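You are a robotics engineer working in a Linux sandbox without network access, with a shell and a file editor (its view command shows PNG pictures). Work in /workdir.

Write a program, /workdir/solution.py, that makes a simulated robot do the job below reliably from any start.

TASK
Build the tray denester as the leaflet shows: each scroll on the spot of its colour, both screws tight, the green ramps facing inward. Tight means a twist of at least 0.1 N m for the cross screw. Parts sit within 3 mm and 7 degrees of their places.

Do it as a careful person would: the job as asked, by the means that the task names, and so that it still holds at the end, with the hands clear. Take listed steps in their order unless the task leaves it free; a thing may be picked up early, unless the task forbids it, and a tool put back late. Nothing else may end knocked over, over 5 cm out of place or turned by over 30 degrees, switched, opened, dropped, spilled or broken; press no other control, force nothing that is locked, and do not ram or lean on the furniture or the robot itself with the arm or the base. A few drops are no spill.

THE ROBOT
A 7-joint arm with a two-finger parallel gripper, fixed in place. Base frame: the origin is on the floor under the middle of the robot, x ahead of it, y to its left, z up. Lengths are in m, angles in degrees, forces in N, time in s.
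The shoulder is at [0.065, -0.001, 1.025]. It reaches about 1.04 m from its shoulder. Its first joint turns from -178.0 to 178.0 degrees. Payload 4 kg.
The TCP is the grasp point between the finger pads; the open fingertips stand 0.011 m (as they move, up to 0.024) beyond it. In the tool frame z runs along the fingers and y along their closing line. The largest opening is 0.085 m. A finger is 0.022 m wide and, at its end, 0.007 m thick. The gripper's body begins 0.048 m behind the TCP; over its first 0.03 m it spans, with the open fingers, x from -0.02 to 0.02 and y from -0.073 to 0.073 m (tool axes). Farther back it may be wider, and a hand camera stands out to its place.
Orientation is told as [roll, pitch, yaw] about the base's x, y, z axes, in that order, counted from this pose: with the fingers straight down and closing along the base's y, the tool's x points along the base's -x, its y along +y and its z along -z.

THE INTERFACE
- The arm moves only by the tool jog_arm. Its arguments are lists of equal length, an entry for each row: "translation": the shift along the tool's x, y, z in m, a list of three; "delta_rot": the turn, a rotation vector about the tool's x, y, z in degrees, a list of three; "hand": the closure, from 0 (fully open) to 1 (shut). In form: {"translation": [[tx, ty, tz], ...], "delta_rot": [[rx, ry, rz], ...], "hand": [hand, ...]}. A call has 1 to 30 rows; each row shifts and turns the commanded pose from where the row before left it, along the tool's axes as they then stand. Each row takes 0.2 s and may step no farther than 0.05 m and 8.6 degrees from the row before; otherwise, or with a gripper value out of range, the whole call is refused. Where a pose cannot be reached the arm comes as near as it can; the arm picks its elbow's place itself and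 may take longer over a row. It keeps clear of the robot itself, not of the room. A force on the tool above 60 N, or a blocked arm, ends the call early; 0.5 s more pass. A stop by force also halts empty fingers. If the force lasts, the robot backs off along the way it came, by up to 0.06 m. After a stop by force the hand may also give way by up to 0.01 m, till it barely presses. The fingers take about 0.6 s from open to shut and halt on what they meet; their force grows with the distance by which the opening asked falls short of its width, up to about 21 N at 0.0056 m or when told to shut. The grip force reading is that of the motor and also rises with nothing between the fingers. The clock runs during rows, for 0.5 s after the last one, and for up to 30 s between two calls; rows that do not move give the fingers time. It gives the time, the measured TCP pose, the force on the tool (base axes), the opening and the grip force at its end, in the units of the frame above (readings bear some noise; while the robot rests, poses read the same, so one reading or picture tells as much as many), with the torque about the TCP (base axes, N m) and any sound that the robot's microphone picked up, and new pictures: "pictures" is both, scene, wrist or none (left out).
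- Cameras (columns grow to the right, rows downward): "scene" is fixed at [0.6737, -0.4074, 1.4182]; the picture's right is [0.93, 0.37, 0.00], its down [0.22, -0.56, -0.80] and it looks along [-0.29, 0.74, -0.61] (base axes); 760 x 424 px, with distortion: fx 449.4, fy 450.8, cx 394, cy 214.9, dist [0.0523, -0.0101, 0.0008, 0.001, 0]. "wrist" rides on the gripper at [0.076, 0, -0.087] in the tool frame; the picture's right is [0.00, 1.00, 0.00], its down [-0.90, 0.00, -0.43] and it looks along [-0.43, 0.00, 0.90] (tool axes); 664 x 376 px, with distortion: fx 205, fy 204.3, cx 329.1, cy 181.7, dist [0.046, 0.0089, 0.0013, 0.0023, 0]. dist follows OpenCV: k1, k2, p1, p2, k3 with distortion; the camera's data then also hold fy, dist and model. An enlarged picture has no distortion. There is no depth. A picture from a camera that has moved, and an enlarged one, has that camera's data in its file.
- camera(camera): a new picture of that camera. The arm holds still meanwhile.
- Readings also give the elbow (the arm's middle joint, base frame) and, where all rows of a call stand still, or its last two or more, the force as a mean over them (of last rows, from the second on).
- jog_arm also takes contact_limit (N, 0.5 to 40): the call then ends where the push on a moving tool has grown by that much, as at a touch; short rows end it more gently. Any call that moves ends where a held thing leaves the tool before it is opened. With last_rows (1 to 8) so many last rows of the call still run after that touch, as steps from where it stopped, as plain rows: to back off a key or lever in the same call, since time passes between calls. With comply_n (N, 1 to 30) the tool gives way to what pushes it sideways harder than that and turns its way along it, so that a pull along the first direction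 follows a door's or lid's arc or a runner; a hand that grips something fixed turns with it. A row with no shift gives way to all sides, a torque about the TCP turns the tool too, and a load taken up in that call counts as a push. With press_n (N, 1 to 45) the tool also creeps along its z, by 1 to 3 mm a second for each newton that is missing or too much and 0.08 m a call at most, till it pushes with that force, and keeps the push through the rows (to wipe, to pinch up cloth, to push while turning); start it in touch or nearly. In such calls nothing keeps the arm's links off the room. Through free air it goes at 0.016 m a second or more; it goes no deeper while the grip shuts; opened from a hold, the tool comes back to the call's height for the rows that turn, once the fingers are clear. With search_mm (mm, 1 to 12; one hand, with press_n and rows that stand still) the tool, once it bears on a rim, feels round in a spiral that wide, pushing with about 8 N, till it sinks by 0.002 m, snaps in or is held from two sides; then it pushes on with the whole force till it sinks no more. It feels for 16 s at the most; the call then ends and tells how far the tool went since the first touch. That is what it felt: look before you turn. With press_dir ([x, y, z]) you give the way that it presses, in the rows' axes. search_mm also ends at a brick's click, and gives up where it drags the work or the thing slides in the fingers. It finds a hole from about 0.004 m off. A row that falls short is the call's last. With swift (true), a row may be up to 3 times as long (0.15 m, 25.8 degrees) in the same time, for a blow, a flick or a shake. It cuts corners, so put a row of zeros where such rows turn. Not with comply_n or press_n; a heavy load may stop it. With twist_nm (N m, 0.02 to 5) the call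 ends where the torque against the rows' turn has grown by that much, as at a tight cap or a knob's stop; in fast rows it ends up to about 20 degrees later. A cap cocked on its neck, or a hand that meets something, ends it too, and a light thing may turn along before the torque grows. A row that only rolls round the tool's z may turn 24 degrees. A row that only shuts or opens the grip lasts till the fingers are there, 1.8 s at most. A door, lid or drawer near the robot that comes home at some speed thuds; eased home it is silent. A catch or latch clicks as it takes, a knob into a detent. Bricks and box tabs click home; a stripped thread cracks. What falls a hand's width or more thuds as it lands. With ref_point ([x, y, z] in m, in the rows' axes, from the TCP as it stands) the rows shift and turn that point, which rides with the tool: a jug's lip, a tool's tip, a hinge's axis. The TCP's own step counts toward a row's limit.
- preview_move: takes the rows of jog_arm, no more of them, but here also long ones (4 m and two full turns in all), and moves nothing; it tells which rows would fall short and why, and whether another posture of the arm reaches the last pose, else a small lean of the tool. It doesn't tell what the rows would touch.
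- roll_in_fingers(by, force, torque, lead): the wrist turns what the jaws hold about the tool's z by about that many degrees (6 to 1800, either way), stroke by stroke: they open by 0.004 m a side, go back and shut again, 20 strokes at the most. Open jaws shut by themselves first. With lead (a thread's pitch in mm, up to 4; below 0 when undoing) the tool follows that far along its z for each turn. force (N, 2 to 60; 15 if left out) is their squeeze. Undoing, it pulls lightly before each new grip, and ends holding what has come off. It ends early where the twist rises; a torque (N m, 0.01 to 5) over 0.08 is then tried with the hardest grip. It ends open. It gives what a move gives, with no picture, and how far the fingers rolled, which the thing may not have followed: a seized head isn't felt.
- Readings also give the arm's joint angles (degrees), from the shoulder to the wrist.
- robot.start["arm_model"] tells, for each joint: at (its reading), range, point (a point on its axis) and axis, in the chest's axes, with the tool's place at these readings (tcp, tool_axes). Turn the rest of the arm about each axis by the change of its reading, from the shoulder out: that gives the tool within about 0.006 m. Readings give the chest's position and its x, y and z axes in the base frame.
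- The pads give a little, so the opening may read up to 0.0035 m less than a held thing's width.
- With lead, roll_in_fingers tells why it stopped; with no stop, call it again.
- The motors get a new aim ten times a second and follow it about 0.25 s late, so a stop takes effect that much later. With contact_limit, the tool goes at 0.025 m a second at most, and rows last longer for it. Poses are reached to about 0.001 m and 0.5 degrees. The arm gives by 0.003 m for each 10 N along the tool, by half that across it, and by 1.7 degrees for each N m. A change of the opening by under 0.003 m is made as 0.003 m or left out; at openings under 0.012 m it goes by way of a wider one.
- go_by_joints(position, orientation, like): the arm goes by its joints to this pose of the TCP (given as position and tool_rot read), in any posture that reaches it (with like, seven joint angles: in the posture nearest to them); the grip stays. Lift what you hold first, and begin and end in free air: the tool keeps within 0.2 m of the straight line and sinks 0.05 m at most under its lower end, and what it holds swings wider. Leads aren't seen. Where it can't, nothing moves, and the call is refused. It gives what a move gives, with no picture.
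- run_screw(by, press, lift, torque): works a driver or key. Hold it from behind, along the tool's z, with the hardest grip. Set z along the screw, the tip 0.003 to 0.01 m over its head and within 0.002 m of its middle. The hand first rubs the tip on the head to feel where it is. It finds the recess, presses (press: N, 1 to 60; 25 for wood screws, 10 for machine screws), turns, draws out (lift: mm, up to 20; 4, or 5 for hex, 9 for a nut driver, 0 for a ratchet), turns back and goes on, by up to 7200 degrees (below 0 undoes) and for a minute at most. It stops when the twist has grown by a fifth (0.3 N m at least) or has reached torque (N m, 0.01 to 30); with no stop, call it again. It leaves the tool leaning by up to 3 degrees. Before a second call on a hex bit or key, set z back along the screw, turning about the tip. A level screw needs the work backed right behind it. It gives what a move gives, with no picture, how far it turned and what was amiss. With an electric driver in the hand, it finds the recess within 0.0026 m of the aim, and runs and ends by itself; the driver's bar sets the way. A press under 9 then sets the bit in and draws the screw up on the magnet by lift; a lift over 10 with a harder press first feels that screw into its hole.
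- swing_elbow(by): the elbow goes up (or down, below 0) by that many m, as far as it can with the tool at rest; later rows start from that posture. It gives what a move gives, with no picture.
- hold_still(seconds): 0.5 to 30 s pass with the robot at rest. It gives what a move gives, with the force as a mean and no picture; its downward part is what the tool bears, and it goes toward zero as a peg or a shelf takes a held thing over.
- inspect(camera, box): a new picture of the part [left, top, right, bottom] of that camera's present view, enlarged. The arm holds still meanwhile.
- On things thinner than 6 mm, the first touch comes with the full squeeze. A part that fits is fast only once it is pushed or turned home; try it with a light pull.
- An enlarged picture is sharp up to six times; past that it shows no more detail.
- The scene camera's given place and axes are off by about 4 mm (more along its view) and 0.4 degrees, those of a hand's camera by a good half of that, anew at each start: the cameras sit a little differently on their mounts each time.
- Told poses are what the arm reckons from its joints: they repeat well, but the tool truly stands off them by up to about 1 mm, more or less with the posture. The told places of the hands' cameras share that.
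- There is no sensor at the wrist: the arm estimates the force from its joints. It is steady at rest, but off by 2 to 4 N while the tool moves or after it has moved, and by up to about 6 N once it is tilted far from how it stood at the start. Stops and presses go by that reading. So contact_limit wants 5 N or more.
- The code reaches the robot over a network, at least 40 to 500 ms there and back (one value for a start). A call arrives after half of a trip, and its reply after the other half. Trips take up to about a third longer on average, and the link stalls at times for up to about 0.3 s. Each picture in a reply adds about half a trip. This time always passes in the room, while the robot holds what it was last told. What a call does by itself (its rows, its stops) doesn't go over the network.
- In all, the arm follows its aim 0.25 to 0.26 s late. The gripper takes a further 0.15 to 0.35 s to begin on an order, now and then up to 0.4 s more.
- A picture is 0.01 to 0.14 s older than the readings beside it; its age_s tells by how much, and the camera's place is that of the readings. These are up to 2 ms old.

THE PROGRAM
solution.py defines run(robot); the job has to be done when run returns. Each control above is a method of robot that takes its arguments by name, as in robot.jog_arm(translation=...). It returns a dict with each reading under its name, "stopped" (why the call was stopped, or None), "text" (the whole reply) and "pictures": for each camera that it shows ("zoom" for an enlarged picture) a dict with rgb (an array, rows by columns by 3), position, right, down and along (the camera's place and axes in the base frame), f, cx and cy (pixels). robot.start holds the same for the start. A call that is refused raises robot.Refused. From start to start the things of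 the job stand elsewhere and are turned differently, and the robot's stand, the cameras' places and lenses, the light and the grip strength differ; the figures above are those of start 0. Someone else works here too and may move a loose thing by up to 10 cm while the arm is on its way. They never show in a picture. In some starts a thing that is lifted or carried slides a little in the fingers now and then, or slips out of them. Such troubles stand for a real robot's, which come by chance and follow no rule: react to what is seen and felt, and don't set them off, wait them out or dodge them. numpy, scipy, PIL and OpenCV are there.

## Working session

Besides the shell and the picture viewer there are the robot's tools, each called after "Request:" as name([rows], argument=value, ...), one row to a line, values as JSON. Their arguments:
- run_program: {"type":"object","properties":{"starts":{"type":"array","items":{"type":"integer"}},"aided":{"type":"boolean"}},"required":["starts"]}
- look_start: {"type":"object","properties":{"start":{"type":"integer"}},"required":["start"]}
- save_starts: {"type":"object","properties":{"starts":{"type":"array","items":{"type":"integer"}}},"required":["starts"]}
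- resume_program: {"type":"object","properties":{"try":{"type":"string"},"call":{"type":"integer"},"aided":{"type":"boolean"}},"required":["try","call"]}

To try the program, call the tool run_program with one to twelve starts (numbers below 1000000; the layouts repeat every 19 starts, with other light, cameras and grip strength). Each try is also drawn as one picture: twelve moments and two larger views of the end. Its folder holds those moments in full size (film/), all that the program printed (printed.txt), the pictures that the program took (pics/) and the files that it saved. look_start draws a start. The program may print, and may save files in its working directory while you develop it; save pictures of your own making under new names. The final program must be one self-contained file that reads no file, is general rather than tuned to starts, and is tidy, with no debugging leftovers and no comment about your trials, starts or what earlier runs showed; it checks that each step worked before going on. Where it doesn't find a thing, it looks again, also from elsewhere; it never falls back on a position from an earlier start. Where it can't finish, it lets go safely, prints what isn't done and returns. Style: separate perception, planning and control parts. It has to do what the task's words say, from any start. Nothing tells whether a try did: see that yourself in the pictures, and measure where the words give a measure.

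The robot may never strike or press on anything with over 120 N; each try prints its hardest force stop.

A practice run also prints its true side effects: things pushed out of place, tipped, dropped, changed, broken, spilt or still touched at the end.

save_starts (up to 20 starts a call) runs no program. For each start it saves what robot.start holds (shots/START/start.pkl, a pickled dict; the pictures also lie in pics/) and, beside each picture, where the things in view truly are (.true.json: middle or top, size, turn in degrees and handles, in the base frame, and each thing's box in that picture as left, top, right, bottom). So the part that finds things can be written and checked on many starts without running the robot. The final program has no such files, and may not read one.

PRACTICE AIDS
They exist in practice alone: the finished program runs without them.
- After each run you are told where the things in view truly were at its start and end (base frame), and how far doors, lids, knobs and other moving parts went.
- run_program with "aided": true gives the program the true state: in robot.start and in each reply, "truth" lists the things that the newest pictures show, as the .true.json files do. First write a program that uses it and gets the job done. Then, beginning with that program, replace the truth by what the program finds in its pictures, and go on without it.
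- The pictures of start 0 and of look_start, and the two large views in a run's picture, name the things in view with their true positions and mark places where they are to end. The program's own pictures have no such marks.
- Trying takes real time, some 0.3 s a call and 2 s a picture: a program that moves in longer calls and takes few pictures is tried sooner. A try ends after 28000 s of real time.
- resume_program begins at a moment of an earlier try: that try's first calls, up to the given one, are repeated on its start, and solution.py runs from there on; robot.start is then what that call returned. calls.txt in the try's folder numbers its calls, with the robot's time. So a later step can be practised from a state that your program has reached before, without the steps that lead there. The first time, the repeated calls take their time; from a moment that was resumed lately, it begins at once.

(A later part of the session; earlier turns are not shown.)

```bash
cd /workdir && cat dev/drv.py && python dev/drv.py 036 2>&1 | cut -c1-260 | head -120
```

```text
import sys,re,glob,numpy as np
for f in sorted(sum([glob.glob(f'/workdir/runs/{r}*/log.txt') for r in sys.argv[1:]],[])):
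    out=[]; tz=[]
    for l in open(f):
        if l.startswith('   Tz'): tz.append(float(l.split()[1]))
        elif 'twist_at' not in l:
            if len(tz)>4: out.append('[%d: %.2f = %.2f - %.2f]'%(len(tz)-3,np.mean(tz[-5:-3])-np.mean(tz[-3:]),np.mean(tz[-5:-3]),np.mean(tz[-3:])))
            tz=[]
            if 'feel<gauge' in l: out.append('G')
            elif 'feel<drive' in l: out.append('s')
            elif 'SOUND' in l: out.append('SOUND '+l.split('SOUND')[1][:40])
    print(f.split('/')[-2],' '.join(out))
036_start68 G s s s G s s s [6: 0.26 = 0.34 - 0.08] G s s s [6: 0.11 = 0.17 - 0.06] G s s s [6: 0.59 = 0.67 - 0.08]
036_start79 G s s s G s s s [5: 0.57 = 0.76 - 0.19] G s s s G s s [6: 0.61 = 0.70 - 0.09]
036_start81 G s s s G s s s [3: 0.55 = 0.55 - 0.00] G s s s G s s [6: 0.68 = 0.75 - 0.07]
036_start82 G s s s G s s s [4: 0.55 = 0.48 - -0.07] G s s s G s s [6: 0.67 = 0.62 - -0.04]
036_start83 G s s s G s s s [2: 0.24 = 0.20 - -0.04] G s [3: 0.49 = 0.43 - -0.06] G s s s G s s [6: 0.57 = 0.48 - -0.09]
036_start84 G s s s G s s s G s [6: 0.51 = 0.61 - 0.10] G s s s G s s s [6: 0.63 = 0.61 - -0.01]
036_start85 G s s s G s s s [6: 0.57 = 0.61 - 0.04] G s s s G s s [6: 0.40 = 0.45 - 0.05]
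036_start86 G s s s G s s [5: 0.58 = 0.66 - 0.08] G s s s G s s [5: 0.52 = 0.56 - 0.04]
036_start87 G s s s G s s s [6: 0.60 = 0.62 - 0.02] G s s s G s s s [6: 0.44 = 0.43 - -0.01]
036_start88 G s s s G s s s [5: 0.51 = 0.49 - -0.02] G s s s G s s [5: 0.53 = 0.57 - 0.04]
036_start89 G s s s G s s [6: -0.04 = 0.03 - 0.07] s G s [6: 0.42 = 0.28 - -0.14] G s s s [6: -0.12 = -0.15 - -0.03] G s s s [6: 0.25 = 0.19 - -0.06]
036_start90 G s s s G s s s [6: 0.06 = -0.05 - -0.11] G s [3: 0.28 = 0.52 - 0.24] G s s s G s s s G s [6: 0.63 = 0.50 - -0.13]
```

```bash
cd /workdir && cat dev/t81.py; cat dev/ed.py; cat dev/way_test.py; cat dev/wrap.py; cat dev/x_trace.py
```

```text
import sys; sys.path.insert(0,'/workdir/dev')
from replay import *
def replan(run,rec,pic,roll):
    views,w,part,r,T=case(run,rec)
    n,pose,sup,guess,cam,tool,op=load(run)[pic]['fits'][0]
    part.held=inverse(tool)@guess; part.last_near=None
    pl=Planner(w); seat,_=pl.seating(part,part.held)
    goal=raised(seat@inverse(part.held),part.kind.depth+CLEARANCE)
    legs=pl.low_way(tool,goal,roll,22,part)
    for leg in legs:
        print('leg')
        for p in leg[:14] if run.endswith('88') else leg[-14:]:
            b=carry(p@part.held,part.kind.whole.surface)
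            print('  ',p[:3,3].round(1),round(yaw_of(p@DOWN)),'base-rel',(inverse(w.base)@p@part.held)[:3,3].round(1),'room %.1f %.1f'%(pl.relief.headroom(b),pl.relief.headroom(b,8)))
    print([p.placed for p in w.parts])
replan('036_start81',62,56,-28)
replan('036_start88',53,50,-45)
A,B,C,D,E,F=['/workdir/src/'+n+'.py' for n in 'a_geometry b_kit c_perception d_planning e_control f_job'.split()]
def sub(f,a,b,n=1):
    s=open(f).read(); assert s.count(a)>=1,(f,a); assert n==0 or s.count(a)==n,(f,a,s.count(a)); open(f,'w').write(s.replace(a,b))
def between(f,a,b,new):
    """replaces from the start of a up to the start of b"""
    s=open(f).read(); i=s.index(a); j=s.index(b,i+1) if b else len(s); open(f,'w').write(s[:i]+new+s[j:])
import sys,time; sys.path.insert(0,'/workdir/dev')
from layouts import *
import cv2
ims=[]
for s in map(int,sys.argv[1:]):
    w=place(s); t=time.time(); out=[]
    R=w.relief(); g=np.stack(np.meshgrid(np.arange(-480,480,1.),np.arange(260,-200,-1.),[0.]),-1)[:,:,0]
    im=cv2.cvtColor(np.uint8(np.clip(60+3*(R.height(carry(w.base,g))-740),0,255)),cv2.COLOR_GRAY2BGR)
    for n,p in enumerate(w.parts[:8]+[w.driver]+w.parts[8:]):
        pl=Planner(w,p); pose=w.pose_of(p); drv=p is w.driver
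        gr=pl.driver_grip(pose) if drv else pl.upright_grip(p,pose); p.held=gr.held; pl=Planner(w)
        if drv: goal=pivot_poses(w.base,p.held,0)[0]
        else: goal=raised(pl.seating(p,gr.held)[0]@inverse(p.held),p.kind.depth+CLEARANCE)
        start=raised(gr.tool,8+p.kind.astray.hole); t0=time.time()
        legs=pl.low_way(start,goal,roll_of(start),gr.width,p); poses=sum(legs,[]); dt=time.time()-t0
        body=carry(p.held,p.kind.whole.surface); hand=hand_points(round(gr.width))
        fine=[q for a,b in zip([start]+poses,poses) for q in route(a,b,3)]
        hr=min(pl.relief.headroom(carry(q,np.vstack([body,hand])),2) for q in fine)
        fall=[carry(q,body)[:,2].min()-pl.relief.height(carry(q,body)).mean() for q in poses]
        out.append('%s %dL %dr h%.0f f%.0f/%.0f'%(p.kind.name.split()[-1][:3],len(legs),len(poses),hr,np.median(fall),np.percentile(fall,85)))
        for q,f in zip(poses,fall):
            m=carry(inverse(w.base)@q,body.mean(0)[None])[0]; cv2.circle(im,(int(m[0]+480),int(260-m[1])),2,(0,200,0) if f<12 else (0,220,255) if f<25 else (0,0,255),-1)
        p.held=None; p.placed=not drv
    print(s,'%.0fs'%(time.time()-t),' | '.join(out),flush=True); ims.append(im)
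if len(ims)%2: ims.append(ims[0]*0)
cv2.imwrite('/tmp/m.png',np.vstack([np.hstack(ims[i:i+2]) for i in range(0,min(len(ims),4),2)]))


# ---------------- development wrapper (not part of the final program)
import pickle as _pk, time as _tm, traceback as _tb, sys as _sys
_LOG = []; _N = [0]; _OUT = []
def _note(*a):
    _OUT.append(' '.join(str(x) for x in a))
_print = print
def print(*a):
    _note('>>', *a); _print(*a)
_fit = fit
_NAMES = {id(v): k for k, v in list(globals().items()) if isinstance(v, Shape)}
_NAMES.update({id(k.shape): c.upper() for c, k in SCROLLS.items()})
def fit(view, shape, guess, spread, search=(), frame=None):
    pose, support = _fit(view, shape, guess, spread, search, frame)
    if _sys._getframe(1).f_code.co_name == 'fit_held': return pose, support
    fr = guess if frame is None else frame
    d = untwist(inverse(fr) @ pose @ inverse(guess) @ fr)
    _note('   fit', _sys._getframe(1).f_code.co_name, _NAMES.get(id(shape)), 'pic', _N[0] - 1, 'sup %.2f' % support, 'd', np.round(d, 1).tolist(), 'at', np.round(pose[:3, 3], 1).tolist())
    _LOG[-1]['fits'].append((_NAMES.get(id(shape)), pose, support, guess, view.camera, view.tool, view.opening))
    return pose, support
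_fit_held = fit_held
def fit_held(view, kind, guess, play):
    pose, support = _fit_held(view, kind, guess, play)
    fr = view.tool @ at(z=14)
    d = untwist(inverse(fr) @ pose @ inverse(guess) @ fr)
    _note('   held', _sys._getframe(2).f_code.co_name, kind.name, 'pic', _N[0] - 1, 'sup %.2f' % support, 'd', np.round(d, 1).tolist(), 'at', np.round(pose[:3, 3], 1).tolist())
    _LOG[-1]['fits'].append((_NAMES.get(id(kind.whole)), pose, support, guess, view.camera, view.tool, view.opening))
    return pose, support
class _Robot:
    def __init__(s, r): s.r = r; s.start = r.start; s.Refused = r.Refused; s.k = 0; s.last = r.start
    def __getattr__(s, name):
        def call(**kw):
            if s.last['time'] - s.start['time'] > 3200: raise SystemError('time cap')
            r = getattr(s.r, name)(**kw); s.k += 1
            if name in ('camera', 'inspect'):
                pic = dict(list(r['pictures'].values())[0])
                pic['jpg'] = cv2.imencode('.jpg', pic.pop('rgb'), [cv2.IMWRITE_JPEG_QUALITY, 95])[1]
                _LOG.append(dict(pic=pic, call=s.k, cam=kw['camera'], fits=[], truth=r.get('truth'), position=s.last['position'], tool_rot=s.last['tool_rot'], width=s.last['gripper_width'])); _N[0] += 1
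            else:
                s.last = r
                f = _sys._getframe(2); st = []
                while f and len(st) < 3 and f.f_code.co_name != 'build': st.append(f.f_code.co_name); f = f.f_back
                _note(s.k, 't%.0f' % r['time'], name if name != 'jog_arm' else '', '<'.join(x for x in st if x != 'follow'), np.round(np.array(r['position']) * 1000, 1).tolist(), r['tool_rot'], 'w%.1f' % (r['gripper_width'] * 1000), 'F', r['force'], 'j', [int(x) for x in r['joint angles'][2:]], ('STOP ' + r['stopped'][:110]) if r['stopped'] else '', ('SOUND ' + str(r['sound'])) if r.get('sound') else '', ('rolled %s' % r['fingers rolled']) if 'fingers rolled' in r else '')
                if name == "hold_still": _OUT[-1] = '   Tz %s' % r['wrist_torque'][2]
            return r
        return call
_run = run; _init = Job.__init__; _JOB = []
def _jinit(self, robot):
    _init(self, robot); _JOB.append(self)
    if 'RESUME' in globals(): RESUME(self)
Job.__init__ = _jinit
def run(robot):
    t = _tm.time()
    try: _run(_Robot(robot))
    except Exception: print(_tb.format_exc())
    finally:
        j = _JOB[-1]
        if j.workplace.base is not None: _note("base", np.round(untwist(j.workplace.base), 3).tolist(), 'mount', np.round(untwist(j.scout.eyes.mount), 3).tolist())
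        _pk.dump(_LOG, open('log.pkl', 'wb')); open('log.txt', 'w').write('\n'.join(_OUT) + '\n')
        _print('real %.0f s, robot %.0f s, placed %d, pictures %d' % (_tm.time() - t, j.arm.reading['time'], sum(p.placed for p in j.workplace.parts), _N[0]))
_einit = Eyes.__init__
def _e(self, arm):
    if 'wrist' not in (arm.reading.get('pictures') or {}): arm.reading = dict(arm.reading, pictures={'wrist': arm.robot.r.camera(camera='wrist')['pictures']['wrist']})
    _einit(self, arm)
Eyes.__init__ = _e

# ---- dev: trace of recoveries
_rec = recognise
def recognise(views, kind, point, radius, relief, niches):
    r = _rec(views, kind, point, radius, relief, niches)
    T = [t for e in _LOG[-3:] for t in (e['truth'] or []) if kind.name.split()[-1] in t['name']]
    def d(p):
        m = carry(p, kind.whole.middle[None])[0]
        return '%s ax%s off%s' % (np.round(m).astype(int).tolist(), np.round(p[:3, 2], 2).tolist(), min([round(length(m - 1000 * np.array(t['centre']))) for t in T] or [-1]))
    _note('   REC', kind.name, 'pic', _N[0] - 3, 'r%.0f' % radius, ' ; '.join('%.2f %s' % (m, d(p)) for m, p in r[:2]))
    _LOG[-1]['rec'] = dict(kind=kind.name, point=point, radius=radius, found=r[:5], views=[(v.camera, v.tool, v.opening) for v in views],
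        state=(_JOB[-1].workplace.base, _JOB[-1].workplace.leaflet, [h.pose for h in _JOB[-1].workplace.holders], [(p.rest, p.placed, p.last_near) for p in _JOB[-1].workplace.parts + [_JOB[-1].workplace.driver]]))
    return r
_ret = Planner.retrieval
def _r(self, part, pose):
    g, laid = _ret(self, part, pose)
    _note('   PLAN', part.kind.name, 'none' if g is None else ('home' if laid is None else 'lay') + ' w%.0f/%.0f lean%.0f' % (g.width, g.opening, angle_between(g.tool[:3, 2], -UP)), 'base-rel', np.round(untwist(inverse(self.workplace.base) @ pose)).astype(int).tolist())
    return g, laid
Planner.retrieval = _r
_per = Job.persist
def _p(self, part, step):
    _note('== PART', (self.workplace.parts + [self.workplace.driver]).index(part), part.kind.name, 'call', self.arm.robot.k); _per(self, part, step)
Job.persist = _p
```

```bash
cd /workdir && ls runs/036_start68 && for s in 68 83 89 90; do echo == $s; grep -E "Tz|follow|drive|STOP" runs/036_start$s/log.txt | grep -E "Tz|STOP.*(twist|torque)" | cut -c1-200 | awk '{ if ($1=="Tz") printf "%s ", $2; else print "\n" $0 }'; echo; done
```

```text
calls.txt
film
film.png
log.pkl
log.txt
pics
printed.txt
solution.py
== 68

298 t843  drive<<genexpr> [568.2, 436.3, 1000.5] [-1.7, 0.3, 94.7] w32.0 F [1.7, 0.0, 1.6] j [61, 23, -52, 105, -114] STOP stopped in row 30: the torque grew by the amount asked; the commanded pose is
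0.06 0.19 0.37 0.24 0.6 0.08 0.1 0.14 0.01 
345 t936  drive<<genexpr> [481.4, 358.5, 1002.1] [-0.2, 0.8, -89.1] w32.0 F [0.2, -1.0, 1.3] j [38, 66, -23, 82, 66] STOP stopped in row 10: the torque grew by the amount asked; the commanded pose is 
0.22 0.19 0.24 0.19 0.22 0.12 0.16 0.03 0.0 
389 t1022  drive<<genexpr> [485.0, 353.3, 1004.0] [0.1, 0.9, 147.5] w32.0 F [2.2, 0.7, 1.5] j [64, 66, -39, 89, -45] STOP stopped in row 25: the torque grew by the amount asked; the commanded pose is 
0.05 0.41 0.41 0.5 0.63 0.7 0.0 0.09 0.15 
== 83

291 t818  drive<<genexpr> [500.4, 375.8, 987.0] [0.1, 0.4, -126.0] w31.7 F [-0.8, 0.5, -0.7] j [1, 60, -1, 79, 14] STOP stopped in row 14: the torque grew by the amount asked; the commanded pose is no
-0.11 0.5 -0.12 0.03 -0.04 
313 t847  drive<<genexpr> [499.0, 375.3, 986.9] [-0.1, 0.4, -43.9] w31.7 F [-0.5, 1.7, 0.0] j [-18, 59, 11, 81, 88] STOP stopped in row 6: the torque grew by the amount asked; the commanded pose is no
-0.14 0.39 0.46 -0.08 -0.1 0.0 
373 t975  drive<<genexpr> [410.0, 283.5, 986.8] [0.0, 0.6, 148.1] w31.7 F [-0.1, 1.2, 0.5] j [16, 90, -6, 68, -65] STOP stopped in row 25: the torque grew by the amount asked; the commanded pose is no
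-0.02 0.28 0.29 0.57 0.44 0.52 -0.1 -0.05 -0.11 
== 89

283 t859  drive<<genexpr> [536.9, 410.9, 987.0] [0.0, 0.4, -97.7] w31.7 F [2.3, 0.2, 1.1] j [-1, 43, 0, 88, 41] STOP stopped in row 11: the torque grew by the amount asked; the commanded pose is now t
-0.09 0.12 -0.07 -0.1 -0.02 0.08 0.07 0.1 0.03 
319 t926  drive<<genexpr> [536.6, 410.6, 986.1] [0.0, 0.5, -102.3] w31.7 F [2.0, 1.8, 0.3] j [-1, 44, 0, 87, 36] STOP stopped in row 12: the torque grew by the amount asked; the commanded pose is now 
-0.2 0.19 0.27 0.2 0.22 0.35 -0.16 -0.21 -0.05 
363 t1018  drive<<genexpr> [445.0, 320.8, 988.1] [-0.4, 0.4, -38.6] w31.7 F [2.1, 0.6, -0.5] j [-18, 78, 9, 73, 94] STOP stopped in row 4: the torque grew by the amount asked; the commanded pose is no
0.05 0.01 -0.09 0.07 -0.15 -0.16 0.06 -0.04 -0.12 
407 t1110  drive<<genexpr> [449.5, 319.4, 985.3] [0.2, 0.3, 168.6] w31.7 F [1.4, 2.0, -0.6] j [15, 79, -7, 72, -44] STOP stopped in row 22: the torque grew by the amount asked; the commanded pose is n
0.03 0.23 0.2 0.26 0.18 0.2 -0.06 -0.06 -0.07 
== 90

293 t810  drive<<genexpr> [467.5, 483.1, 987.9] [0.0, 0.5, -118.6] w31.6 F [2.5, 1.2, -1.4] j [13, 43, -10, 88, 16] STOP stopped in row 15: the torque grew by the amount asked; the commanded pose is n
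0.0 0.05 0.11 -0.04 -0.03 -0.07 -0.1 -0.13 -0.09 
323 t852  drive<<genexpr> [469.6, 479.8, 987.6] [-0.2, 0.5, -168.7] w31.6 F [2.2, 1.3, 0.6] j [21, 43, -15, 89, -30] STOP stopped in row 21: the torque grew by the amount asked; the commanded pose is 
-0.05 0.35 0.69 0.29 0.26 0.18 
399 t1022  drive<<genexpr> [376.8, 390.0, 974.3] [0.1, -0.3, -29.8] w31.2 F [1.3, 1.2, -0.6] j [-8, 80, 4, 69, 95] STOP stopped in row 4: the torque grew by the amount asked; the commanded pose is now
0.0 0.45 0.54 0.53 0.49 0.51 -0.14 -0.12 -0.14 
```

```bash
cd /workdir && grep -n "STOP" runs/036_start88/log.txt | cut -c1-260 | head -20; n=$(grep -n "STOP.*60" runs/036_start88/log.txt | head -1 | cut -d: -f1); sed -n "$((n-16)),$((n+8))p" runs/036_start88/log.txt | cut -c1-260; cat runs/036_start88/printed.txt
```

```text
15:18 t33  feel<feel_post [375.9, 389.5, 828.9] [0.1, 0.0, 134.6] w0.0 F [1.5, -0.6, 1.8] j [46, 93, -38, 57, -64] STOP stopped in row 5: the force on the tool changed by as much as was asked; the commanded pose now lies on the ro  
107:104 t253  feel<lower_into [403.7, 361.1, 797.4] [0.0, -0.2, -9.9] w35.1 F [1.4, -0.7, 1.2] j [-20, 94, 20, 45, 106] STOP stopped in row 7: the force on the tool changed by as much as was asked; the commanded pose now lies on the ro  
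148:141 t339  bring<lower_into [535.1, 165.9, 802.4] [-0.1, 0.1, 154.7] w22.4 F [0.7, -0.4, -0.6] j [12, 93, -11, 45, -34] STOP stopped in row 5: the force on the tool passed its limit at 60 N (the readings are from after the stop); the c  
178:170 t475  bring<set_down [545.6, 175.0, 818.0] [0.2, 9.2, 142.3] w0.0 F [1.2, 0.5, -2.3] j [16, 95, -4, 40, -57] STOP stopped in row 3: the held thing left the tool; the commanded pose is now the measured one  
206:198 t613  bring<set_down [528.9, 148.0, 811.4] [-0.2, 9.0, 138.7] w0.0 F [0.7, -0.7, -1.2] j [17, 101, -4, 36, -58] STOP stopped in row 7: the held thing left the tool; the commanded pose is now the measured one  
319:305 t996  feel<lower_into [375.3, 389.3, 843.1] [0.1, 0.0, -135.2] w10.9 F [-0.1, -0.5, 0.4] j [-6, 91, 5, 50, -10] STOP stopped in row 6: the force on the tool changed by as much as was asked; the commanded pose now lies on the ro  
351:335 t1134  feel<gauge [478.8, 467.9, 986.0] [0.0, 0.2, -45.1] w31.7 F [1.0, -1.7, 0.5] j [-2, 43, 1, 88, 86] STOP stopped in row 6: the force on the tool changed by as much as was asked; the commanded pose now lies on the ro  
357:340 t1141  feel<drive [465.0, 479.6, 990.8] [0.1, 0.4, -2.0] w31.7 F [0.3, -1.0, -0.3] j [-11, 42, 7, 89, 124] STOP stopped in row 6: the force on the tool changed by as much as was asked; the commanded pose now lies on the ro  
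364:347 t1163  feel<drive [464.1, 480.5, 990.3] [-0.1, 0.2, -2.0] w31.7 F [0.1, -0.7, 0.8] j [-9, 42, 7, 89, 124] STOP stopped in row 6: the force on the tool changed by as much as was asked; the commanded pose now lies on the ro  
373:356 t1187  feel<drive [464.5, 480.5, 989.8] [-0.1, 0.2, -2.4] w31.7 F [0.7, -1.3, 0.6] j [-8, 42, 6, 89, 124] STOP stopped in row 6: the force on the tool changed by as much as was asked; the commanded pose now lies on the ro  
380:363 t1207  feel<gauge [476.7, 469.3, 985.8] [0.2, 0.7, -45.1] w31.7 F [-0.1, -1.4, -0.7] j [0, 44, -1, 87, 87] STOP stopped in row 8: the force on the tool changed by as much as was asked; the commanded pose now lies on the ro  
386:368 t1214  feel<drive [464.9, 480.7, 989.4] [-0.2, 0.5, -2.0] w31.7 F [0.9, -0.6, 0.6] j [-8, 41, 5, 90, 125] STOP stopped in row 6: the force on the tool changed by as much as was asked; the commanded pose now lies on the ro  
393:375 t1236  feel<drive [463.9, 480.7, 988.7] [-0.2, 0.1, -2.4] w31.7 F [0.3, -0.7, 0.6] j [-8, 42, 6, 89, 124] STOP stopped in row 6: the force on the tool changed by as much as was asked; the commanded pose now lies on the ro  
400:382 t1258  feel<drive [464.0, 480.1, 985.6] [0.2, 0.5, -2.0] w31.7 F [0.3, -0.5, -0.6] j [-8, 43, 6, 88, 125] STOP stopped in row 6: the force on the tool changed by as much as was asked; the commanded pose now lies on the ro  
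402:384 t1265  drive<<genexpr> [467.6, 479.2, 982.5] [-0.3, 0.8, 149.5] w31.7 F [0.8, -0.7, 0.4] j [29, 45, -21, 89, -70] STOP stopped in row 26: the torque grew by the amount asked; the commanded pose is now the measured one  
423:405 t1296  feel<gauge [384.9, 379.3, 981.6] [-0.1, 0.8, -45.1] w31.7 F [0.2, -0.9, -1.3] j [-7, 80, 3, 71, 83] STOP stopped in row 8: the force on the tool changed by as much as was asked; the commanded pose now lies on the ro  
429:410 t1303  feel<drive [370.5, 389.6, 988.5] [-0.3, 0.6, -1.2] w31.7 F [-0.4, 0.4, 1.2] j [-19, 78, 9, 73, 119] STOP stopped in row 4: the force on the tool changed by as much as was asked; the commanded pose now lies on the ro  
436:417 t1324  feel<drive [370.8, 389.6, 987.7] [-0.2, 0.8, -1.4] w31.7 F [0.0, -0.7, 0.7] j [-19, 78, 9, 73, 119] STOP stopped in row 5: the force on the tool changed by as much as was asked; the commanded pose now lies on the ro  
443:424 t1346  feel<drive [371.0, 389.6, 985.2] [-0.1, 1.0, -1.1] w31.7 F [-0.2, -1.6, 1.2] j [-19, 78, 9, 73, 120] STOP stopped in row 5: the force on the tool changed by as much as was asked; the commanded pose now lies on the ro  
450:431 t1366  feel<gauge [386.9, 378.0, 979.7] [-0.1, 0.4, -45.1] w31.7 F [0.3, 0.3, -0.1] j [-7, 80, 3, 70, 82] STOP stopped in row 8: the force on the tool changed by as much as was asked; the commanded pose now lies on the ro  
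126 t309  feel<lower_into [347.2, 417.7, 797.5] [0.2, 0.0, -10.1] w35.1 F [0.3, -3.3, 6.7] j [-26, 92, 25, 47, 93]   
127 t311  open_to<release [347.1, 417.7, 797.5] [0.1, 0.0, -10.1] w44.5 F [0.0, -0.9, 0.7] j [-26, 92, 25, 47, 93]   
128 t313  go<move [347.0, 417.8, 849.9] [0.1, 0.0, -10.1] w44.5 F [1.5, -0.7, -1.4] j [-29, 89, 23, 54, 95]   
   fit look_at BLUE pic 47 sup 0.89 d [0.2, -0.5, -0.5, -0.0, -0.0, -0.0] at [347.3, 417.5, 769.4]
== PART 4 bearing bar call 129
130 t315  open_to<find [347.0, 417.9, 849.6] [0.1, 0.0, -10.1] w35.1 F [1.5, -0.8, -1.4] j [-29, 89, 23, 54, 95]   
131 t322  go<travel [577.4, 125.2, 982.5] [0.2, -0.4, -166.4] w35.1 F [-0.2, 0.3, -1.3] j [8, 72, -4, 75, 3]   
   fit sight BOARD pic 48 sup 0.94 d [-0.2, -4.0, -0.0, 0.0, -0.0, -0.0] at [601.7, 131.1, 739.9]
133 t324  open_to<pick [577.3, 125.3, 982.5] [0.3, -0.4, -166.4] w35.1 F [-0.3, 0.2, -1.3] j [8, 72, -4, 75, 3]   
134 t328  go<travel [527.0, 150.4, 855.5] [0.0, -0.1, 138.3] w35.1 F [-0.2, -1.3, 0.1] j [18, 93, -14, 51, -47]   
   fit look_at BAR pic 49 sup 0.99 d [0.5, -0.4, -0.2, -0.0, -0.0, 0.1] at [526.9, 150.0, 766.7]
136 t330  go<move [527.2, 150.2, 821.1] [0.0, 0.0, 138.3] w35.1 F [-0.5, -1.1, 0.1] j [17, 95, -15, 46, -46]   
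137 t333  feel<grasp [527.0, 150.4, 786.4] [0.0, 0.0, 138.3] w35.1 F [-0.6, 1.0, 0.7] j [16, 97, -16, 42, -45]   
138 t334  open_to<close_on [526.9, 150.4, 786.3] [0.0, 0.0, 138.3] w22.1 F [-0.5, 1.2, 1.0] j [16, 97, -16, 42, -45]   
139 t336  go<move [526.7, 150.2, 795.2] [0.0, 0.0, 138.3] w22.1 F [0.2, -0.6, -1.4] j [16, 96, -16, 43, -45]   
   held bring bearing bar pic 50 sup 0.96 d [-0.5, -0.6, -0.0, -0.0, 0.0, 0.0] at [526.7, 150.6, 775.6]
141 t339  bring<lower_into [535.1, 165.9, 802.4] [-0.1, 0.1, 154.7] w22.4 F [0.7, -0.4, -0.6] j [12, 93, -11, 45, -34] STOP stopped in row 5: the force on the tool passed its limit at 60 N (the readings are from after the stop); the c  
>> The bearing bar: it met something on its way.
   Tz 0.1
>> The bearing bar: it has slipped from the fingers.
   Tz 0.09
144 t344  go<move [534.7, 166.5, 842.4] [-0.2, 0.2, 154.7] w0.0 F [0.7, -0.7, -1.1] j [13, 92, -10, 50, -35]   
145 t346  open_to<search [534.6, 166.1, 842.1] [-0.1, 0.1, 154.7] w85.3 F [0.5, -1.0, -1.1] j [13, 92, -10, 50, -35]   
146 t352  go<travel [126.4, 552.0, 980.9] [-0.2, -0.2, -97.0] w85.3 F [1.6, -1.6, -0.8] j [-17, 66, 11, 77, -7]   
   fit sight BOARD pic 51 sup 0.95 d [-0.0, 0.3, -0.0, 0.0, 0.0, 0.0] at [129.4, 576.2, 739.9]
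The bearing bar: it met something on its way.
The bearing bar: it has slipped from the fingers.
The bearing bar: it has slipped from the fingers.
The bearing bar: it has slipped from the fingers.
real 2172 s, robot 1892 s, placed 15, pictures 172
```

```bash
cd /workdir && cat src/c_perception.py
```

```text
# ======================================================================================
# Perception
# ======================================================================================

# Hue (from, to), saturation (from, to), brightness (from, to).
COLOURS = {
    "blue": (200, 250, 0.40, 1.0, 0.10, 1.0),
    "yellow": (34, 66, 0.60, 1.0, 0.20, 1.0),
    "green": (95, 165, 0.40, 1.0, 0.10, 1.0),
    "red": (340, 372, 0.50, 1.0, 0.15, 1.0),
    "tan": (15, 70, 0.17, 0.60, 0.15, 1.0),
    "dark": (0, 360, 0.0, 0.50, 0.0, 0.27),
}


def sight_lines(edges, eye):
    return edges[:, None, :3] + (eye - edges[:, None, :3]) * np.geomspace(0.003, 0.9, 70)[:, None]


class View:
    """A picture with its camera's pose: the told one, or that of `mount` on the hand at `tool`."""

    def __init__(self, picture, tool=None, mount=None, opening=0.0):
        if tool is None:
            axes = np.column_stack([picture[name] for name in ("right", "down", "along")])
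            self.camera = rigid(Rotation.from_matrix(axes).as_matrix(), 1000 * np.array(picture["position"]))
        else:
            self.camera = tool @ mount
        self.rgb = np.asarray(picture["rgb"], np.float32) / 255
        self.focal = np.array([picture["f"], picture.get("fy", picture["f"])])
        self.middle = np.array([picture["cx"], picture["cy"]])
        self.lens = picture.get("dist")
        self.size = np.array(self.rgb.shape[1::-1])
        self.tool, self.opening = tool, opening
        self.screens = []  # shapes, with their poses, that may hide what is looked for
        self.fields, self.masks = {}, {}
        self.blot = np.zeros(self.rgb.shape[:2], np.float32)  # where the edges of known things were taken out

    def pixels(self, points):
        """Where points, given in the camera's frame, show."""
        depth = np.maximum(points[..., 2], 1e-3)
        a, b = np.clip(points[..., 0] / depth, -5, 5), np.clip(points[..., 1] / depth, -5, 5)
        if self.lens is not None:
            k1, k2, p1, p2, k3 = self.lens
            r = a * a + b * b
            gain = np.maximum(1 + r * (k1 + r * (k2 + r * k3)), 0.7)
            a, b = (a * gain + 2 * p1 * a * b + p2 * (r + 2 * a * a),
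                    b * gain + 2 * p2 * a * b + p1 * (r + 2 * b * b))
        return np.stack([a, b], -1) * self.focal + self.middle

    def project(self, points):
        return self.pixels(carry(inverse(self.camera), points))

    def inside(self, pixels, margin=0):
        return ((pixels >= margin) & (pixels <= self.size - 1 - margin)).all(-1)

    @cached_property
    def lab(self):
        lab = cv2.cvtColor(self.rgb, cv2.COLOR_RGB2Lab) * np.float32([1, 1.5, 1.5])
        return cv2.GaussianBlur(lab, (0, 0), 1.0)

    @cached_property
    def slopes(self):
        return [cv2.Sobel(self.lab, -1, *order, scale=0.25) for order in ((1, 0), (0, 1))]

    @cached_property
    def grain(self):
        """The contrast from which on an edge counts."""
        return max(1.5, 2.5 * float(np.median(length(self.slopes[0], axis=2))))

    @cached_property
    def hsv(self):
        """Hue, saturation and brightness, with the colour cast taken out."""
        rgb = cv2.GaussianBlur(self.rgb, (0, 0), 0.7)
        top, bottom = rgb.max(2), rgb.min(2)
        grey = rgb[(bottom > 0.7 * top) & (top > 0.2) & (top < 0.9)]
        if len(grey) > 1000:
            rgb = rgb / np.median(grey / grey.mean(1, keepdims=True), axis=0)
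        return np.moveaxis(cv2.cvtColor(np.clip(rgb, 0, 1), cv2.COLOR_RGB2HSV), -1, 0)

    def mask(self, colour):
        """Where a colour shows; "glint" stands for the many small contrasts on shiny metal."""
        if colour == "glint":
            return np.float32(np.hypot(*(slope[..., 0] for slope in self.slopes)) > 1.5 * self.grain)
        if colour not in self.masks:
            hue, saturation, value = self.hsv
            h0, h1, s0, s1, v0, v1 = COLOURS[colour]
            self.masks[colour] = np.float32(((hue - h0) % 360 <= h1 - h0) & (saturation >= s0) & (saturation <= s1)
                                            & (value >= v0) & (value <= v1))
        return self.masks[colour]

    def without(self, bodies):
        """A copy from which the edges of known things and the leaflet's print are taken out."""
        view, sheet = copy(self), np.zeros_like(self.blot)
        view.blot, view.fields, view.grain = np.zeros_like(self.blot), {}, self.grain
        for shape, pose in bodies:
            relative = inverse(self.camera) @ pose
            if shape is LEAFLET:
                points = carry(relative, LEAFLET_FACE)
                if (points[:, 2] > 30).any():
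                    cv2.fillConvexPoly(sheet, cv2.convexHull(np.int32(self.pixels(points[points[:, 2] > 30]))), 1)
            elif len(edges := self.visible_edges(Shape(shape.matter, shape.marks), relative)):
                ends = [self.pixels(carry(relative, edges[:, :3] + far * edges[:, 3:])) for far in (-2.5, 2.5)]
                width = 1 + int(2.5 * np.median(self.scale(relative, edges)))
                cv2.polylines(view.blot, np.int32(np.stack(ends, 1).round()), False, 1, width)
        view.slopes = [slope * ((1 - view.blot) * (1 - sheet))[..., None] for slope in self.slopes]
        return view

    def visible_edges(self, shape, relative):
        """The edges that show of a shape whose pose in the camera's frame is `relative`."""
        eye = inverse(relative)[:3, 3]
        edges = shape.edges(eye)
        edges = edges[self.inside(self.pixels(carry(relative, edges[:, :3])), 4)]
        rays = sight_lines(edges, eye)
        hidden = shape.contains(rays).any(1)
        rays = carry(self.camera @ relative, rays)
        for screen, pose in self.screens:
            hidden |= screen.contains(carry(inverse(pose), rays)).any(1)
        if self.tool is not None:
            hidden |= (finger_gap(carry(inverse(self.tool), rays), self.opening) < 0).any(1)
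        return edges[~hidden]

    def traces(self, edges, relative):
        """The pixels of edges and the directions across them."""
        here = self.pixels(carry(relative, edges[:, :3]))
        along = unit(self.pixels(carry(relative, edges[:, :3] + 0.1 * edges[:, 3:])) - here)
        return here, along[..., ::-1] * [1, -1]

    def nearest_edges(self, here, across, reach):
        """How far across from each pixel the picture has an edge, and whether it has one."""
        steps = np.arange(-np.ceil(reach) - 1.5, np.ceil(reach) + 1.6, 0.5)
        along = across[:, ::-1] * [1, -1]
        spots = (here[:, None, None] + across[:, None, None] * steps[:, None, None]
                 + along[:, None, None] * np.array([-1.5, 0, 1.5])[:, None])
        profile = np.stack([map_coordinates(self.lab[..., k], [spots[..., 1], spots[..., 0]], order=1,
                                            mode="nearest").mean(2) for k in range(3)], -1)
        contrast = length(profile[:, 4:] - profile[:, :-4], axis=2)
        before, peak, after, steps = contrast[:, :-2], contrast[:, 1:-1], contrast[:, 2:], steps[3:-3]
        merit = np.sqrt(peak) * np.exp(-(steps / reach) ** 2)
        merit *= (peak >= before) & (peak > after) & (peak > self.grain)
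        best = np.arange(len(here)), merit.argmax(1)
        fine = 0.25 * (before - after) / np.minimum(before + after - 2 * peak, -1e-6)
        return (steps + fine)[best], merit[best] > 0

    def scale(self, relative, edges):
        """Pixels to a mm at these edges."""
        return self.focal[0] / np.maximum(carry(relative, edges[:, :3])[:, 2], 20)

    def support(self, shape, pose, slack=0.45):
        """The share of a shape's edges that the picture bears out."""
        relative = inverse(self.camera) @ pose
        edges = self.visible_edges(shape, relative)
        if len(edges) < 12:
            return 0.0
        tolerance = np.maximum(1.0, slack * self.scale(relative, edges))
        here, across = self.traces(edges, relative)
        offset, found = self.nearest_edges(here, across, tolerance.mean() + 0.5)
        slope_x, slope_y = (cv2.remap(s, np.float32(here + across * offset[:, None])[None], None, cv2.INTER_LINEAR)[0]
                            for s in self.slopes)
        crosswise = length(slope_x * across[:, :1] + slope_y * across[:, 1:], axis=1)
        lengthwise = length(slope_x * across[:, 1:] - slope_y * across[:, :1], axis=1)
        return float(np.mean(found & (abs(offset) < tolerance) & (crosswise > 1.7 * lengthwise)))

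    def grain_field(self, blur, point):
        """The doubled direction across the picture's edges, blurred by so many mm at a point."""
        sigma = max(0.7, round(2 * blur * self.scale(inverse(self.camera), point[None])[0]) / 2)
        if sigma not in self.fields:
            gx, gy = self.slopes
            xx, yy, xy = (gx * gx).sum(2), (gy * gy).sum(2), (gx * gy).sum(2)
            weight = 1 / (xx + yy + (2 * self.grain) ** 2)
            self.fields[sigma] = cv2.GaussianBlur(np.dstack([(xx - yy) * weight, 2 * xy * weight]), (0, 0), sigma)
        return self.fields[sigma]

    def agreement(self, edges, trials, field):
        """How well edges, at each of many poses, run with a field of the picture's edges."""
        scores = []
        for batch in np.array_split(trials, 1 + len(trials) // 2000):
            here, across = self.traces(edges[::1 + len(edges) // 160], inverse(self.camera) @ batch)
            found = cv2.remap(field, np.float32(here), None, cv2.INTER_LINEAR)
            nx, ny = across[..., 0], across[..., 1]
            scores.append((found[..., 0] * (nx * nx - ny * ny) + found[..., 1] * 2 * nx * ny).mean(1))
        return np.concatenate(scores)

    def rank(self, shape, pose, trials, blur):
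        """The poses among `trials`, all near `pose`, by how well their edges meet the picture's."""
        edges = self.visible_edges(shape, inverse(self.camera) @ pose)
        if len(edges) < 12:
            return trials
        field = self.grain_field(blur, carry(pose, edges[:, :3]).mean(0))
        return trials[np.argsort(-self.agreement(edges, trials, field))]

    def sample(self, image, points):
        return cv2.remap(image, np.float32(self.project(points)), None, cv2.INTER_LINEAR)


def adjust(views, shape, relatives, spread, reaches):
    """Fits values so that a shape's edges meet those of the views.

    `relatives(values)` gives the shape's pose in each camera's frame, `spread` how far each value
    may be from zero, and `reaches` how far (mm) edges are looked for in each round.
    """
    spread = np.maximum(spread, 1e-4)
    values = np.zeros(len(spread))
    for reach in reaches:
        matches = []
        for view, relative in zip(views, relatives(values)):
            edges = view.visible_edges(shape, relative)
            if len(edges) < 12:
                return values
            scale = view.scale(relative, edges)
            here, across = view.traces(edges, relative)
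            offset, found = view.nearest_edges(here, across, max(1.5, reach * np.median(scale)))
            matches.append((edges[found, :3], (here + across * offset[:, None])[found],
                            (across / scale[:, None])[found]))

        def misfit(trial):
            return np.concatenate([((view.pixels(carry(relative, points)) - target) * across).sum(1)
                                   for view, relative, (points, target, across)
                                   in zip(views, relatives(trial), matches)])

        error = misfit(values)
        slope = np.column_stack([(misfit(values + 0.01 * step) - error) / 0.01 for step in np.eye(len(values))])
        change = np.zeros(len(values))
        for _ in range(6):
            weight = 1 / (1 + ((error + slope @ change) / (0.3 * reach)) ** 2) / 0.5 ** 2
            change = -np.linalg.solve(slope.T * weight @ slope + np.diag(spread ** -2),
                                      slope.T * weight @ error + values / spread ** 2)
        values += change
    return values


def fit(view, shape, guess, spread, search=(), frame=None):
    """The pose near `guess` at which a shape meets the picture, and the support for it.

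    `spread` and `search` are shifts and turns along the axes of `frame` (the shape's own if left
    out): how freely the fit may move, and the values that are tried first.
    """
    frame = guess if frame is None else frame
    own = inverse(frame) @ guess
    starts = [frame]
    if len(search):
        step = max(1.0, min(np.diff(np.unique(search[0])), default=1.0))
        ranked = view.rank(shape, guess, frame @ twist(list(product(*search))) @ own, 0.5 * step)
        probe, starts = shape.outline[::1 + len(shape.outline) // 12], []
        for trial in ranked[:300]:
            if len(starts) < 3 and all(length(carry(trial, probe) - carry(start @ own, probe), axis=1).max() > 2.5 * step
                                       for start in starts):
                starts.append(trial @ inverse(own))
    results = []
    for start in starts:
        seen = inverse(view.camera) @ start
        values = adjust([view], shape, lambda v: [seen @ twist(v) @ own], spread, (2.0, 1.2, 0.8, 0.6))
        pose = start @ twist(values) @ own
        results.append((pose, view.support(shape, pose)))
    return max(results, key=lambda result: result[1])


def fit_held(view, kind, guess, play):
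    """The pose of a part that was at `guess` between the pads and may have slid down there, and the support for it."""
    def weighed(pose, support):
        if kind.colour:
            inside = carry(pose, np.vstack(kind.astray.tint[1])[:, :3])[None]
            seen = view.inside(view.project(inside))
            support *= min(1.0, 0.15 + view.sample(view.mask(kind.colour), inside)[seen].sum() / max(seen.sum(), 1))
        return pose, support

    pads = view.tool @ at(z=14)
    pose, support = weighed(*fit(view, kind.whole, guess, play, frame=pads))
    if support < 0.85:
        pads = pads @ turn(y=np.degrees(np.arctan2(-pads[2, 0], -pads[2, 2])))
        search, needed = (span(1, 1), [0], span(6, 1), [0], span(9, 1), [0]), support + 0.12
        for pitch, far in product((0, -18, 18), (3, 15, 27)):
            slid = pads @ turn(y=pitch) @ at(z=far) @ inverse(pads) @ guess
            other, other_support = weighed(*fit(view, kind.whole, slid, (0.3, 0.7, 2, 0.7, 3, 0.7), search, pads))
            if other_support > needed + 0.003 * abs(pitch):
                pose, support, needed = other, other_support, other_support
    return pose, support


def spot(view, pattern, around, radius, yaws, cell=3.0):
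    """The likeliest places of a colour pattern on the level of the pose `around`, with scores.

    A pattern lists (colour, height, patches); a patch is (x, y, half length, half width, weight).
    """
    extent = max(np.hypot(abs(x) + a, abs(y) + b) for *_, patches in pattern for x, y, a, b, _ in patches)
    near = np.arange(-np.ceil(extent / cell), np.ceil(extent / cell) + 1) * cell
    wide = np.arange(-np.ceil((radius + extent) / cell), np.ceil((radius + extent) / cell) + 1) * cell
    ground = np.stack(np.meshgrid(wide, wide, [0.0]), -1)[:, :, 0] + around[:3, 3]
    layers = [view.sample(view.mask(colour), ground + height * UP) for colour, height, _ in pattern]
    grid = np.stack(np.meshgrid(near, near, [0.0]), -1)[:, :, 0]
    best, best_yaw = np.zeros(ground.shape[:2]), np.zeros(ground.shape[:2])
    for yaw in yaws:
        local, score = carry(at(yaw=-yaw), grid), 1.0
        for layer, (_, _, patches) in zip(layers, pattern):
            kernel = 0.0
            for x, y, a, b, weight in patches:
                cover = np.clip((np.array([a, b]) - abs(local[..., :2] - (x, y))) / cell + 0.5, 0, 1).prod(-1)
                kernel = kernel + weight * cover / cover.sum()
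            response = cv2.filter2D(layer, -1, np.float32(kernel), borderType=cv2.BORDER_CONSTANT)
            score = score * np.maximum(response, 0.02) ** (1 / len(pattern))
        best_yaw[score > best] = yaw
        best = np.maximum(best, score)
    best[length(ground - around[:3, 3], axis=2) > radius] = 0
    found = []
    while len(found) < 3 and best.max() > 0.2:
        k = np.unravel_index(best.argmax(), best.shape)
        found.append((at(*ground[k], best_yaw[k]), best[k]))
        best[length(ground - ground[k], axis=2) < 0.6 * extent] = 0
    return found


def sight(view, holder, pattern, around, radius):
    """The spot at which a holder shows in a picture of the hand's camera, or None."""
    yaws = range(0, 360, 4) if holder.pose is None else yaw_of(holder.pose) + np.array(span(72, 4))
    search = span(12, 2), span(12, 2), [0], [0], [0], span(6, 1.5)
    best, needed = None, 0.55
    for (level, _), way in product(spot(view, pattern, around, radius, yaws), holder.ways):
        level = level @ at(yaw=way)
        pose, support = fit(view, holder.shape, level @ holder.lie, (6, 6, 0.01, 0.01, 0.01, 4), search, level)
        if support > needed and view.inside(view.project(carry(pose, holder.shape.outline))).mean() > 0.6:
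            best, needed = pose @ inverse(holder.lie), support
    return best


def find_leaflet(views, bench):
    """The pose, behind the middle of the bench, at which a white sheet stands out best along its foot and sides."""
    trials = bench @ at(40, 190) @ twist(list(product(span(160, 8), span(96, 8), [0], [0], [0], span(30, 3))))
    foot = np.linspace(-200, 200, 30)[:, None] * (1, 0, 0)
    side = np.linspace(0.05, 0.95, 12)[:, None] * LEAFLET_SLOPE
    inside = np.vstack([foot + 0.02 * LEAFLET_SLOPE, side + (203, 0, 0), side - (203, 0, 0)])
    outside = np.vstack([foot - (0, 10, 0), side + (220, 0, 0), side - (220, 0, 0)])
    score = 0
    for view in views:
        lighter, darker = (view.sample(view.lab[..., 0], carry(trials, points)) for points in (inside, outside))
        score = score + (np.clip(lighter - darker, -10, 15) * (darker > 20)).sum(1)
    return trials[score.argmax()]


def has_colour(view, kind, pose):
    """Whether a part that is thought to be at `pose` shows in its own colour there."""
    if not kind.colour:
        return True
    pixels = view.project(carry(pose, kind.shape.outline))
    pixels = np.int32(pixels[view.inside(pixels)])
    wide = cv2.dilate(view.mask(kind.colour), np.ones((7, 7)))
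    return len(pixels) > 0 and wide[pixels[:, 1], pixels[:, 0]].mean() > 0.4


def capped(field):
    """A field of edges in which all clear edges count the same."""
    return field / np.maximum(length(field, axis=2, keepdims=True), 0.5)


def core_of(shape):
    """Some points well inside a shape."""
    offsets = some(shape.surface, 40) - shape.middle
    return shape.middle + np.sign(offsets) * np.maximum(abs(offsets) - 4, 0)


def sweep(view, tint, grid, levels, blur):
    """What a view shows at each point of a stack of grids: edges in eight directions, and a tint."""
    field = capped(view.grain_field(blur, grid.mean((0, 1)) + 30 * UP))
    layers = np.dstack([field, view.mask(tint[0]) - 0.5 if tint else 0 * field[..., 0]])
    stack = np.array([view.sample(100 * layers, grid + level * UP) for level in levels])
    weights = [(np.cos(angle), np.sin(angle), 0) for angle in np.arange(8) * np.pi / 4] + [(0, 0, 2)]
    return [np.int16(stack @ np.float32(weight)) for weight in weights]


def hunt(views, kind, point, radius, relief):
    """Poses in which a part may lie within `radius` of a point, the likeliest first."""
    astray, shape, cell = kind.astray, kind.astray.likenesses[0], kind.astray.cell
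    margin = length(shape.outline - shape.middle, axis=1).max() + 2 * cell
    wide, high = int(2 * radius / cell), int((95 if kind is FRAMES else 52) / cell)
    steps = np.arange(wide + 2 * margin / cell + 1) * cell - radius - margin
    grid = np.stack(np.meshgrid(steps + point[0], steps + point[1], [BENCH_HEIGHT - 2 * cell]), -1)[:, :, 0]
    levels = np.arange(high + margin / cell + 1) * 2 * cell
    stacks = [sweep(view, astray.tint, grid, levels, 0.6 * cell) for view in views]
    ground, core = relief.height(grid) - grid[..., 2], core_of(shape)

    def cells(pose, points):
        return np.round((carry(pose, points[:, :3]) + (margin, margin, 0)) / (cell, cell, 2 * cell)).astype(int)

    found = []
    for attitude in astray.attitudes:
        pose, score = shape.resting(attitude), np.zeros((high, wide, wide), np.int16)
        for view, stack in zip(views, stacks):
            relative = inverse(view.camera) @ at(*point[:2], BENCH_HEIGHT + 20) @ pose
            eye = inverse(relative)[:3, 3]
            edges = some(shape.edges(eye), 150)
            edges = some(edges[~shape.contains(sight_lines(edges, eye)[:, ::2]).any(1)], 50)
            across = view.traces(edges, relative)[1]
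            probes = list(zip(np.round(np.arctan2(across[:, 1], across[:, 0]) * 8 / np.pi).astype(int) % 8,
                              cells(pose, edges)))
            if astray.tint:
                probes += [(8, place) for place in cells(pose, some(np.vstack(astray.tint[1]), 20))]
            for layer, (x, y, z) in probes:
                score += stack[layer][z:z + high, y:y + wide, x:x + wide]
        lowest = np.max([ground[y:y + wide, x:x + wide] - levels[z + 1] for x, y, z in cells(pose, core)], axis=0)
        sunk = levels[:high, None, None] < lowest
        sunk[1] &= carry(pose, core)[:, 2].max() > 20  # what lies flat on the bench may reach under the base
        score[sunk] = 0
        for _ in range(3):
            z, y, x = np.unravel_index(score.argmax(), score.shape)
            found.append((score[z, y, x], at(*grid[y, x] + (margin, margin, levels[z])) @ pose))
            near = int(20 / cell)
            score[:, max(y - near, 0):y + near, max(x - near, 0):x + near] = 0
    poses = np.array([pose for _, pose in sorted(found, key=lambda item: -item[0])])
    features = np.c_[(poses[:, :3, :3] * astray.extent).reshape(-1, 9), carry(poses, shape.middle[None])[:, 0]]
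    return list(poses[thinned(features, 5 * cell)])


def merits(views, shape, tint, trials, blur):
    """How well views bear out a shape at each of some poses that are near the first; 1 is the most."""
    total, counts = 0.0, []
    for view in views:
        edges = view.visible_edges(shape, inverse(view.camera) @ trials[0])
        if len(edges) >= 20:
            score = view.agreement(edges, trials, capped(view.grain_field(blur, trials[0, :3, 3])))
            score += 0.3 * view.sample(view.blot, carry(trials, some(edges, 40)[:, :3])).mean(1)
            if tint:
                inside = carry(trials, some(np.vstack(tint[1]), 40)[:, :3])
                score = 0.7 * score + 0.3 * (2 * view.sample(view.mask(tint[0]), inside).mean(1) - 1)
            total = total + len(edges) * score
            counts.append(len(edges))
    if len(counts) < 2:
        return np.zeros(len(trials))
    return total / max(sum(counts), 0.35 * len(views) * len(shape.edges(np.array([300.0, 0, 300]))))


def polish(views, astray, pose, play=None):
    """The merit of that pose near this one which views bear out best for a part, and the pose.

    With `play`, the part stands in a niche: it can only shift and tilt a little about its foot.
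    """
    levers = np.sqrt(np.sum(np.square(astray.extent)) - np.square(astray.extent))
    cell = min(astray.cell, 4)
    spread = cell * np.r_[1, 1, 1, np.degrees(1 / np.maximum(levers, 4))]
    pivot, tint = at(*astray.likenesses[0].middle), astray.tint
    if play is not None:
        spread, pivot, tint = np.array([1, 1, 0, 3 * play[3], 3 * play[4], play[5]]), at(), None
    dice, results = np.random.default_rng(0), []
    for shape in astray.likenesses:
        for share in (1.5, 1, 1, 0.6, 0.6, 0.4, 0.3):
            changes = np.vstack([np.zeros(6), dice.normal(size=(250, 6)) * spread * share])
            trials = pose @ pivot @ twist(changes) @ inverse(pivot)
            scores = merits(views, shape, tint, trials, cell * (0.6 if share > 0.5 else 0.3))
            pose = trials[scores.argmax()]
        results.append(scores.max())
    return np.mean(results), pose


def recognise(views, kind, point, radius, relief, niches):
    """The merits and poses in which a part may lie near a point, the best first.

    It rests on the relief and can't reach into it, unless it is at one of the poses in `niches`.
    """
    astray, found = kind.astray, []
    for view in views:
        view.screens = [(relief, np.eye(4))]
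    for niche in niches:
        if length((niche[:3, 3] - point)[:2]) < radius:
            merit, pose = polish(views, astray, niche, kind.play)
            if length(pose[:2, 3] - niche[:2, 3]) < 4 and any(has_colour(view, kind, pose) for view in views):
                found.append((merit, pose))
    views = [view.without(relief.bodies) for view in views]
    for guess in hunt(views, kind, point, radius, relief)[:40]:
        merit, pose = polish(views, astray, guess)
        if relief.admits(carry(pose, core_of(kind.whole)), 3) and astray.tilt(pose) < 42:
            floating = relief.headroom(carry(pose, kind.whole.surface), 2) > 7
            found.append((merit + astray.faint - 0.15 * floating, pose))
    return sorted(found, key=lambda item: -item[0])


def with_spin(views, kind, pose):
    """An upright scroll's pose, turned to where the end of its coil makes a step in its outline."""
    rings = np.array([circle(0, 0, 29.9, radius, radius / 57.2)[:, :3] for radius in (16.8, 17.3, 17.8)])
    way, best, needed = kind.shape.solids[-1].way, 0, 0.25
    for view in views:
        seen = fit(view, kind.shape, pose, (1, 1, 0.01, 0.01, 0.01, 0.01))[0]
        tint = np.median(view.sample(view.lab, carry(seen, rings * (0.65, 0.65, 1.14))), axis=(0, 1))[1:]
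        cover = np.clip(view.sample(view.lab, carry(seen, rings))[..., 1:] @ tint / (tint @ tint), 0, 0.8).mean(0)
        step = np.mean([np.roll(cover, way * k) - np.roll(cover, -way * k) for k in range(1, 11)], axis=0)
        if step.max() > needed:
            best, needed = step.argmax() * 360 / len(step), step.max()
    return pose @ at(yaw=best)


def calibrate(views, guess, mount):
    """The base's pose and the camera's pose on the hand, from views of the bare base."""
    search = span(9, 1.5), span(9, 1.5), span(9, 3), [0], [0], span(4, 1)
    probe = BASE.outline[::25]
    fits = [fit(view, BASE, guess, (5, 5, 5, 0.5, 0.5, 3), search) for view in views]
    if min(support for _, support in fits) < 0.45:
        raise Trouble("the base doesn't show clearly")
    spread = np.array([4, 4, 5, 0.4, 0.4, 0.4, 20, 20, 20, 0.01, 0.01, 10])

    def misfit(values):
        on_hand, base = mount @ twist(values[:6]), guess @ twist(values[6:])
        return np.r_[np.ravel([carry(view.tool @ on_hand @ inverse(view.camera) @ pose, probe) - carry(base, probe)
                               for view, (pose, _) in zip(views, fits)]), values / spread]

    values = least_squares(misfit, np.zeros(12)).x
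    return refine(views, guess @ twist(values[6:]), mount @ twist(values[:6]), 5.0)


def refine(views, base, mount, height_play):
    """The same, from values that are nearly right; the base's height moves by about `height_play`.

    In each view the hand may stand a little off its told place.
    """
    def relatives(values):
        return [inverse(view.tool @ at(*off) @ mount @ twist(values[:6])) @ base @ twist(values[6:12])
                for view, off in zip(views, values[12:].reshape(-1, 3))]

    spread = (2, 2, 5, 0.5, 0.5, 0.5, 2, 2, height_play, 0.001, 0.001, 1) + (0.5, 0.5, 0.5) * len(views)
    values = adjust(views, BASE, relatives, spread, (1.5, 1.0, 0.7, 0.6))
    return base @ twist(values[6:12]), mount @ twist(values[:6])


class Eyes:
    """Takes the pictures."""

    def __init__(self, arm):
        self.arm, self.wide = arm, View(arm.reading["pictures"]["wrist"])
        self.mount = inverse(arm.pose) @ self.wide.camera

    def scene(self):
        return View(self.arm.picture("scene"))

    def wrist(self, shape=None, pose=None, margin=8):
        """A view from the hand, enlarged to show a shape at a pose if these are given."""
        frame = None
        if shape is not None:
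            points = carry(inverse(self.arm.pose @ self.mount) @ pose, shape.outline)
            size = self.wide.size
            pixels = np.clip(self.wide.pixels(points), 0, size)
            needed = np.ptp(pixels, axis=0) + 2 * margin * self.wide.focal / max(points[:, 2].mean(), 50)
            half = size / 2 * max((needed / size).max(), 1 / 6)
            if half[0] < 0.45 * size[0]:
                middle = np.clip((pixels.min(0) + pixels.max(0)) / 2, half, size - half)
                frame = np.r_[middle - half, middle + half].tolist()
        return View(self.arm.picture("wrist", frame), self.arm.pose, self.mount, self.arm.opening)
```

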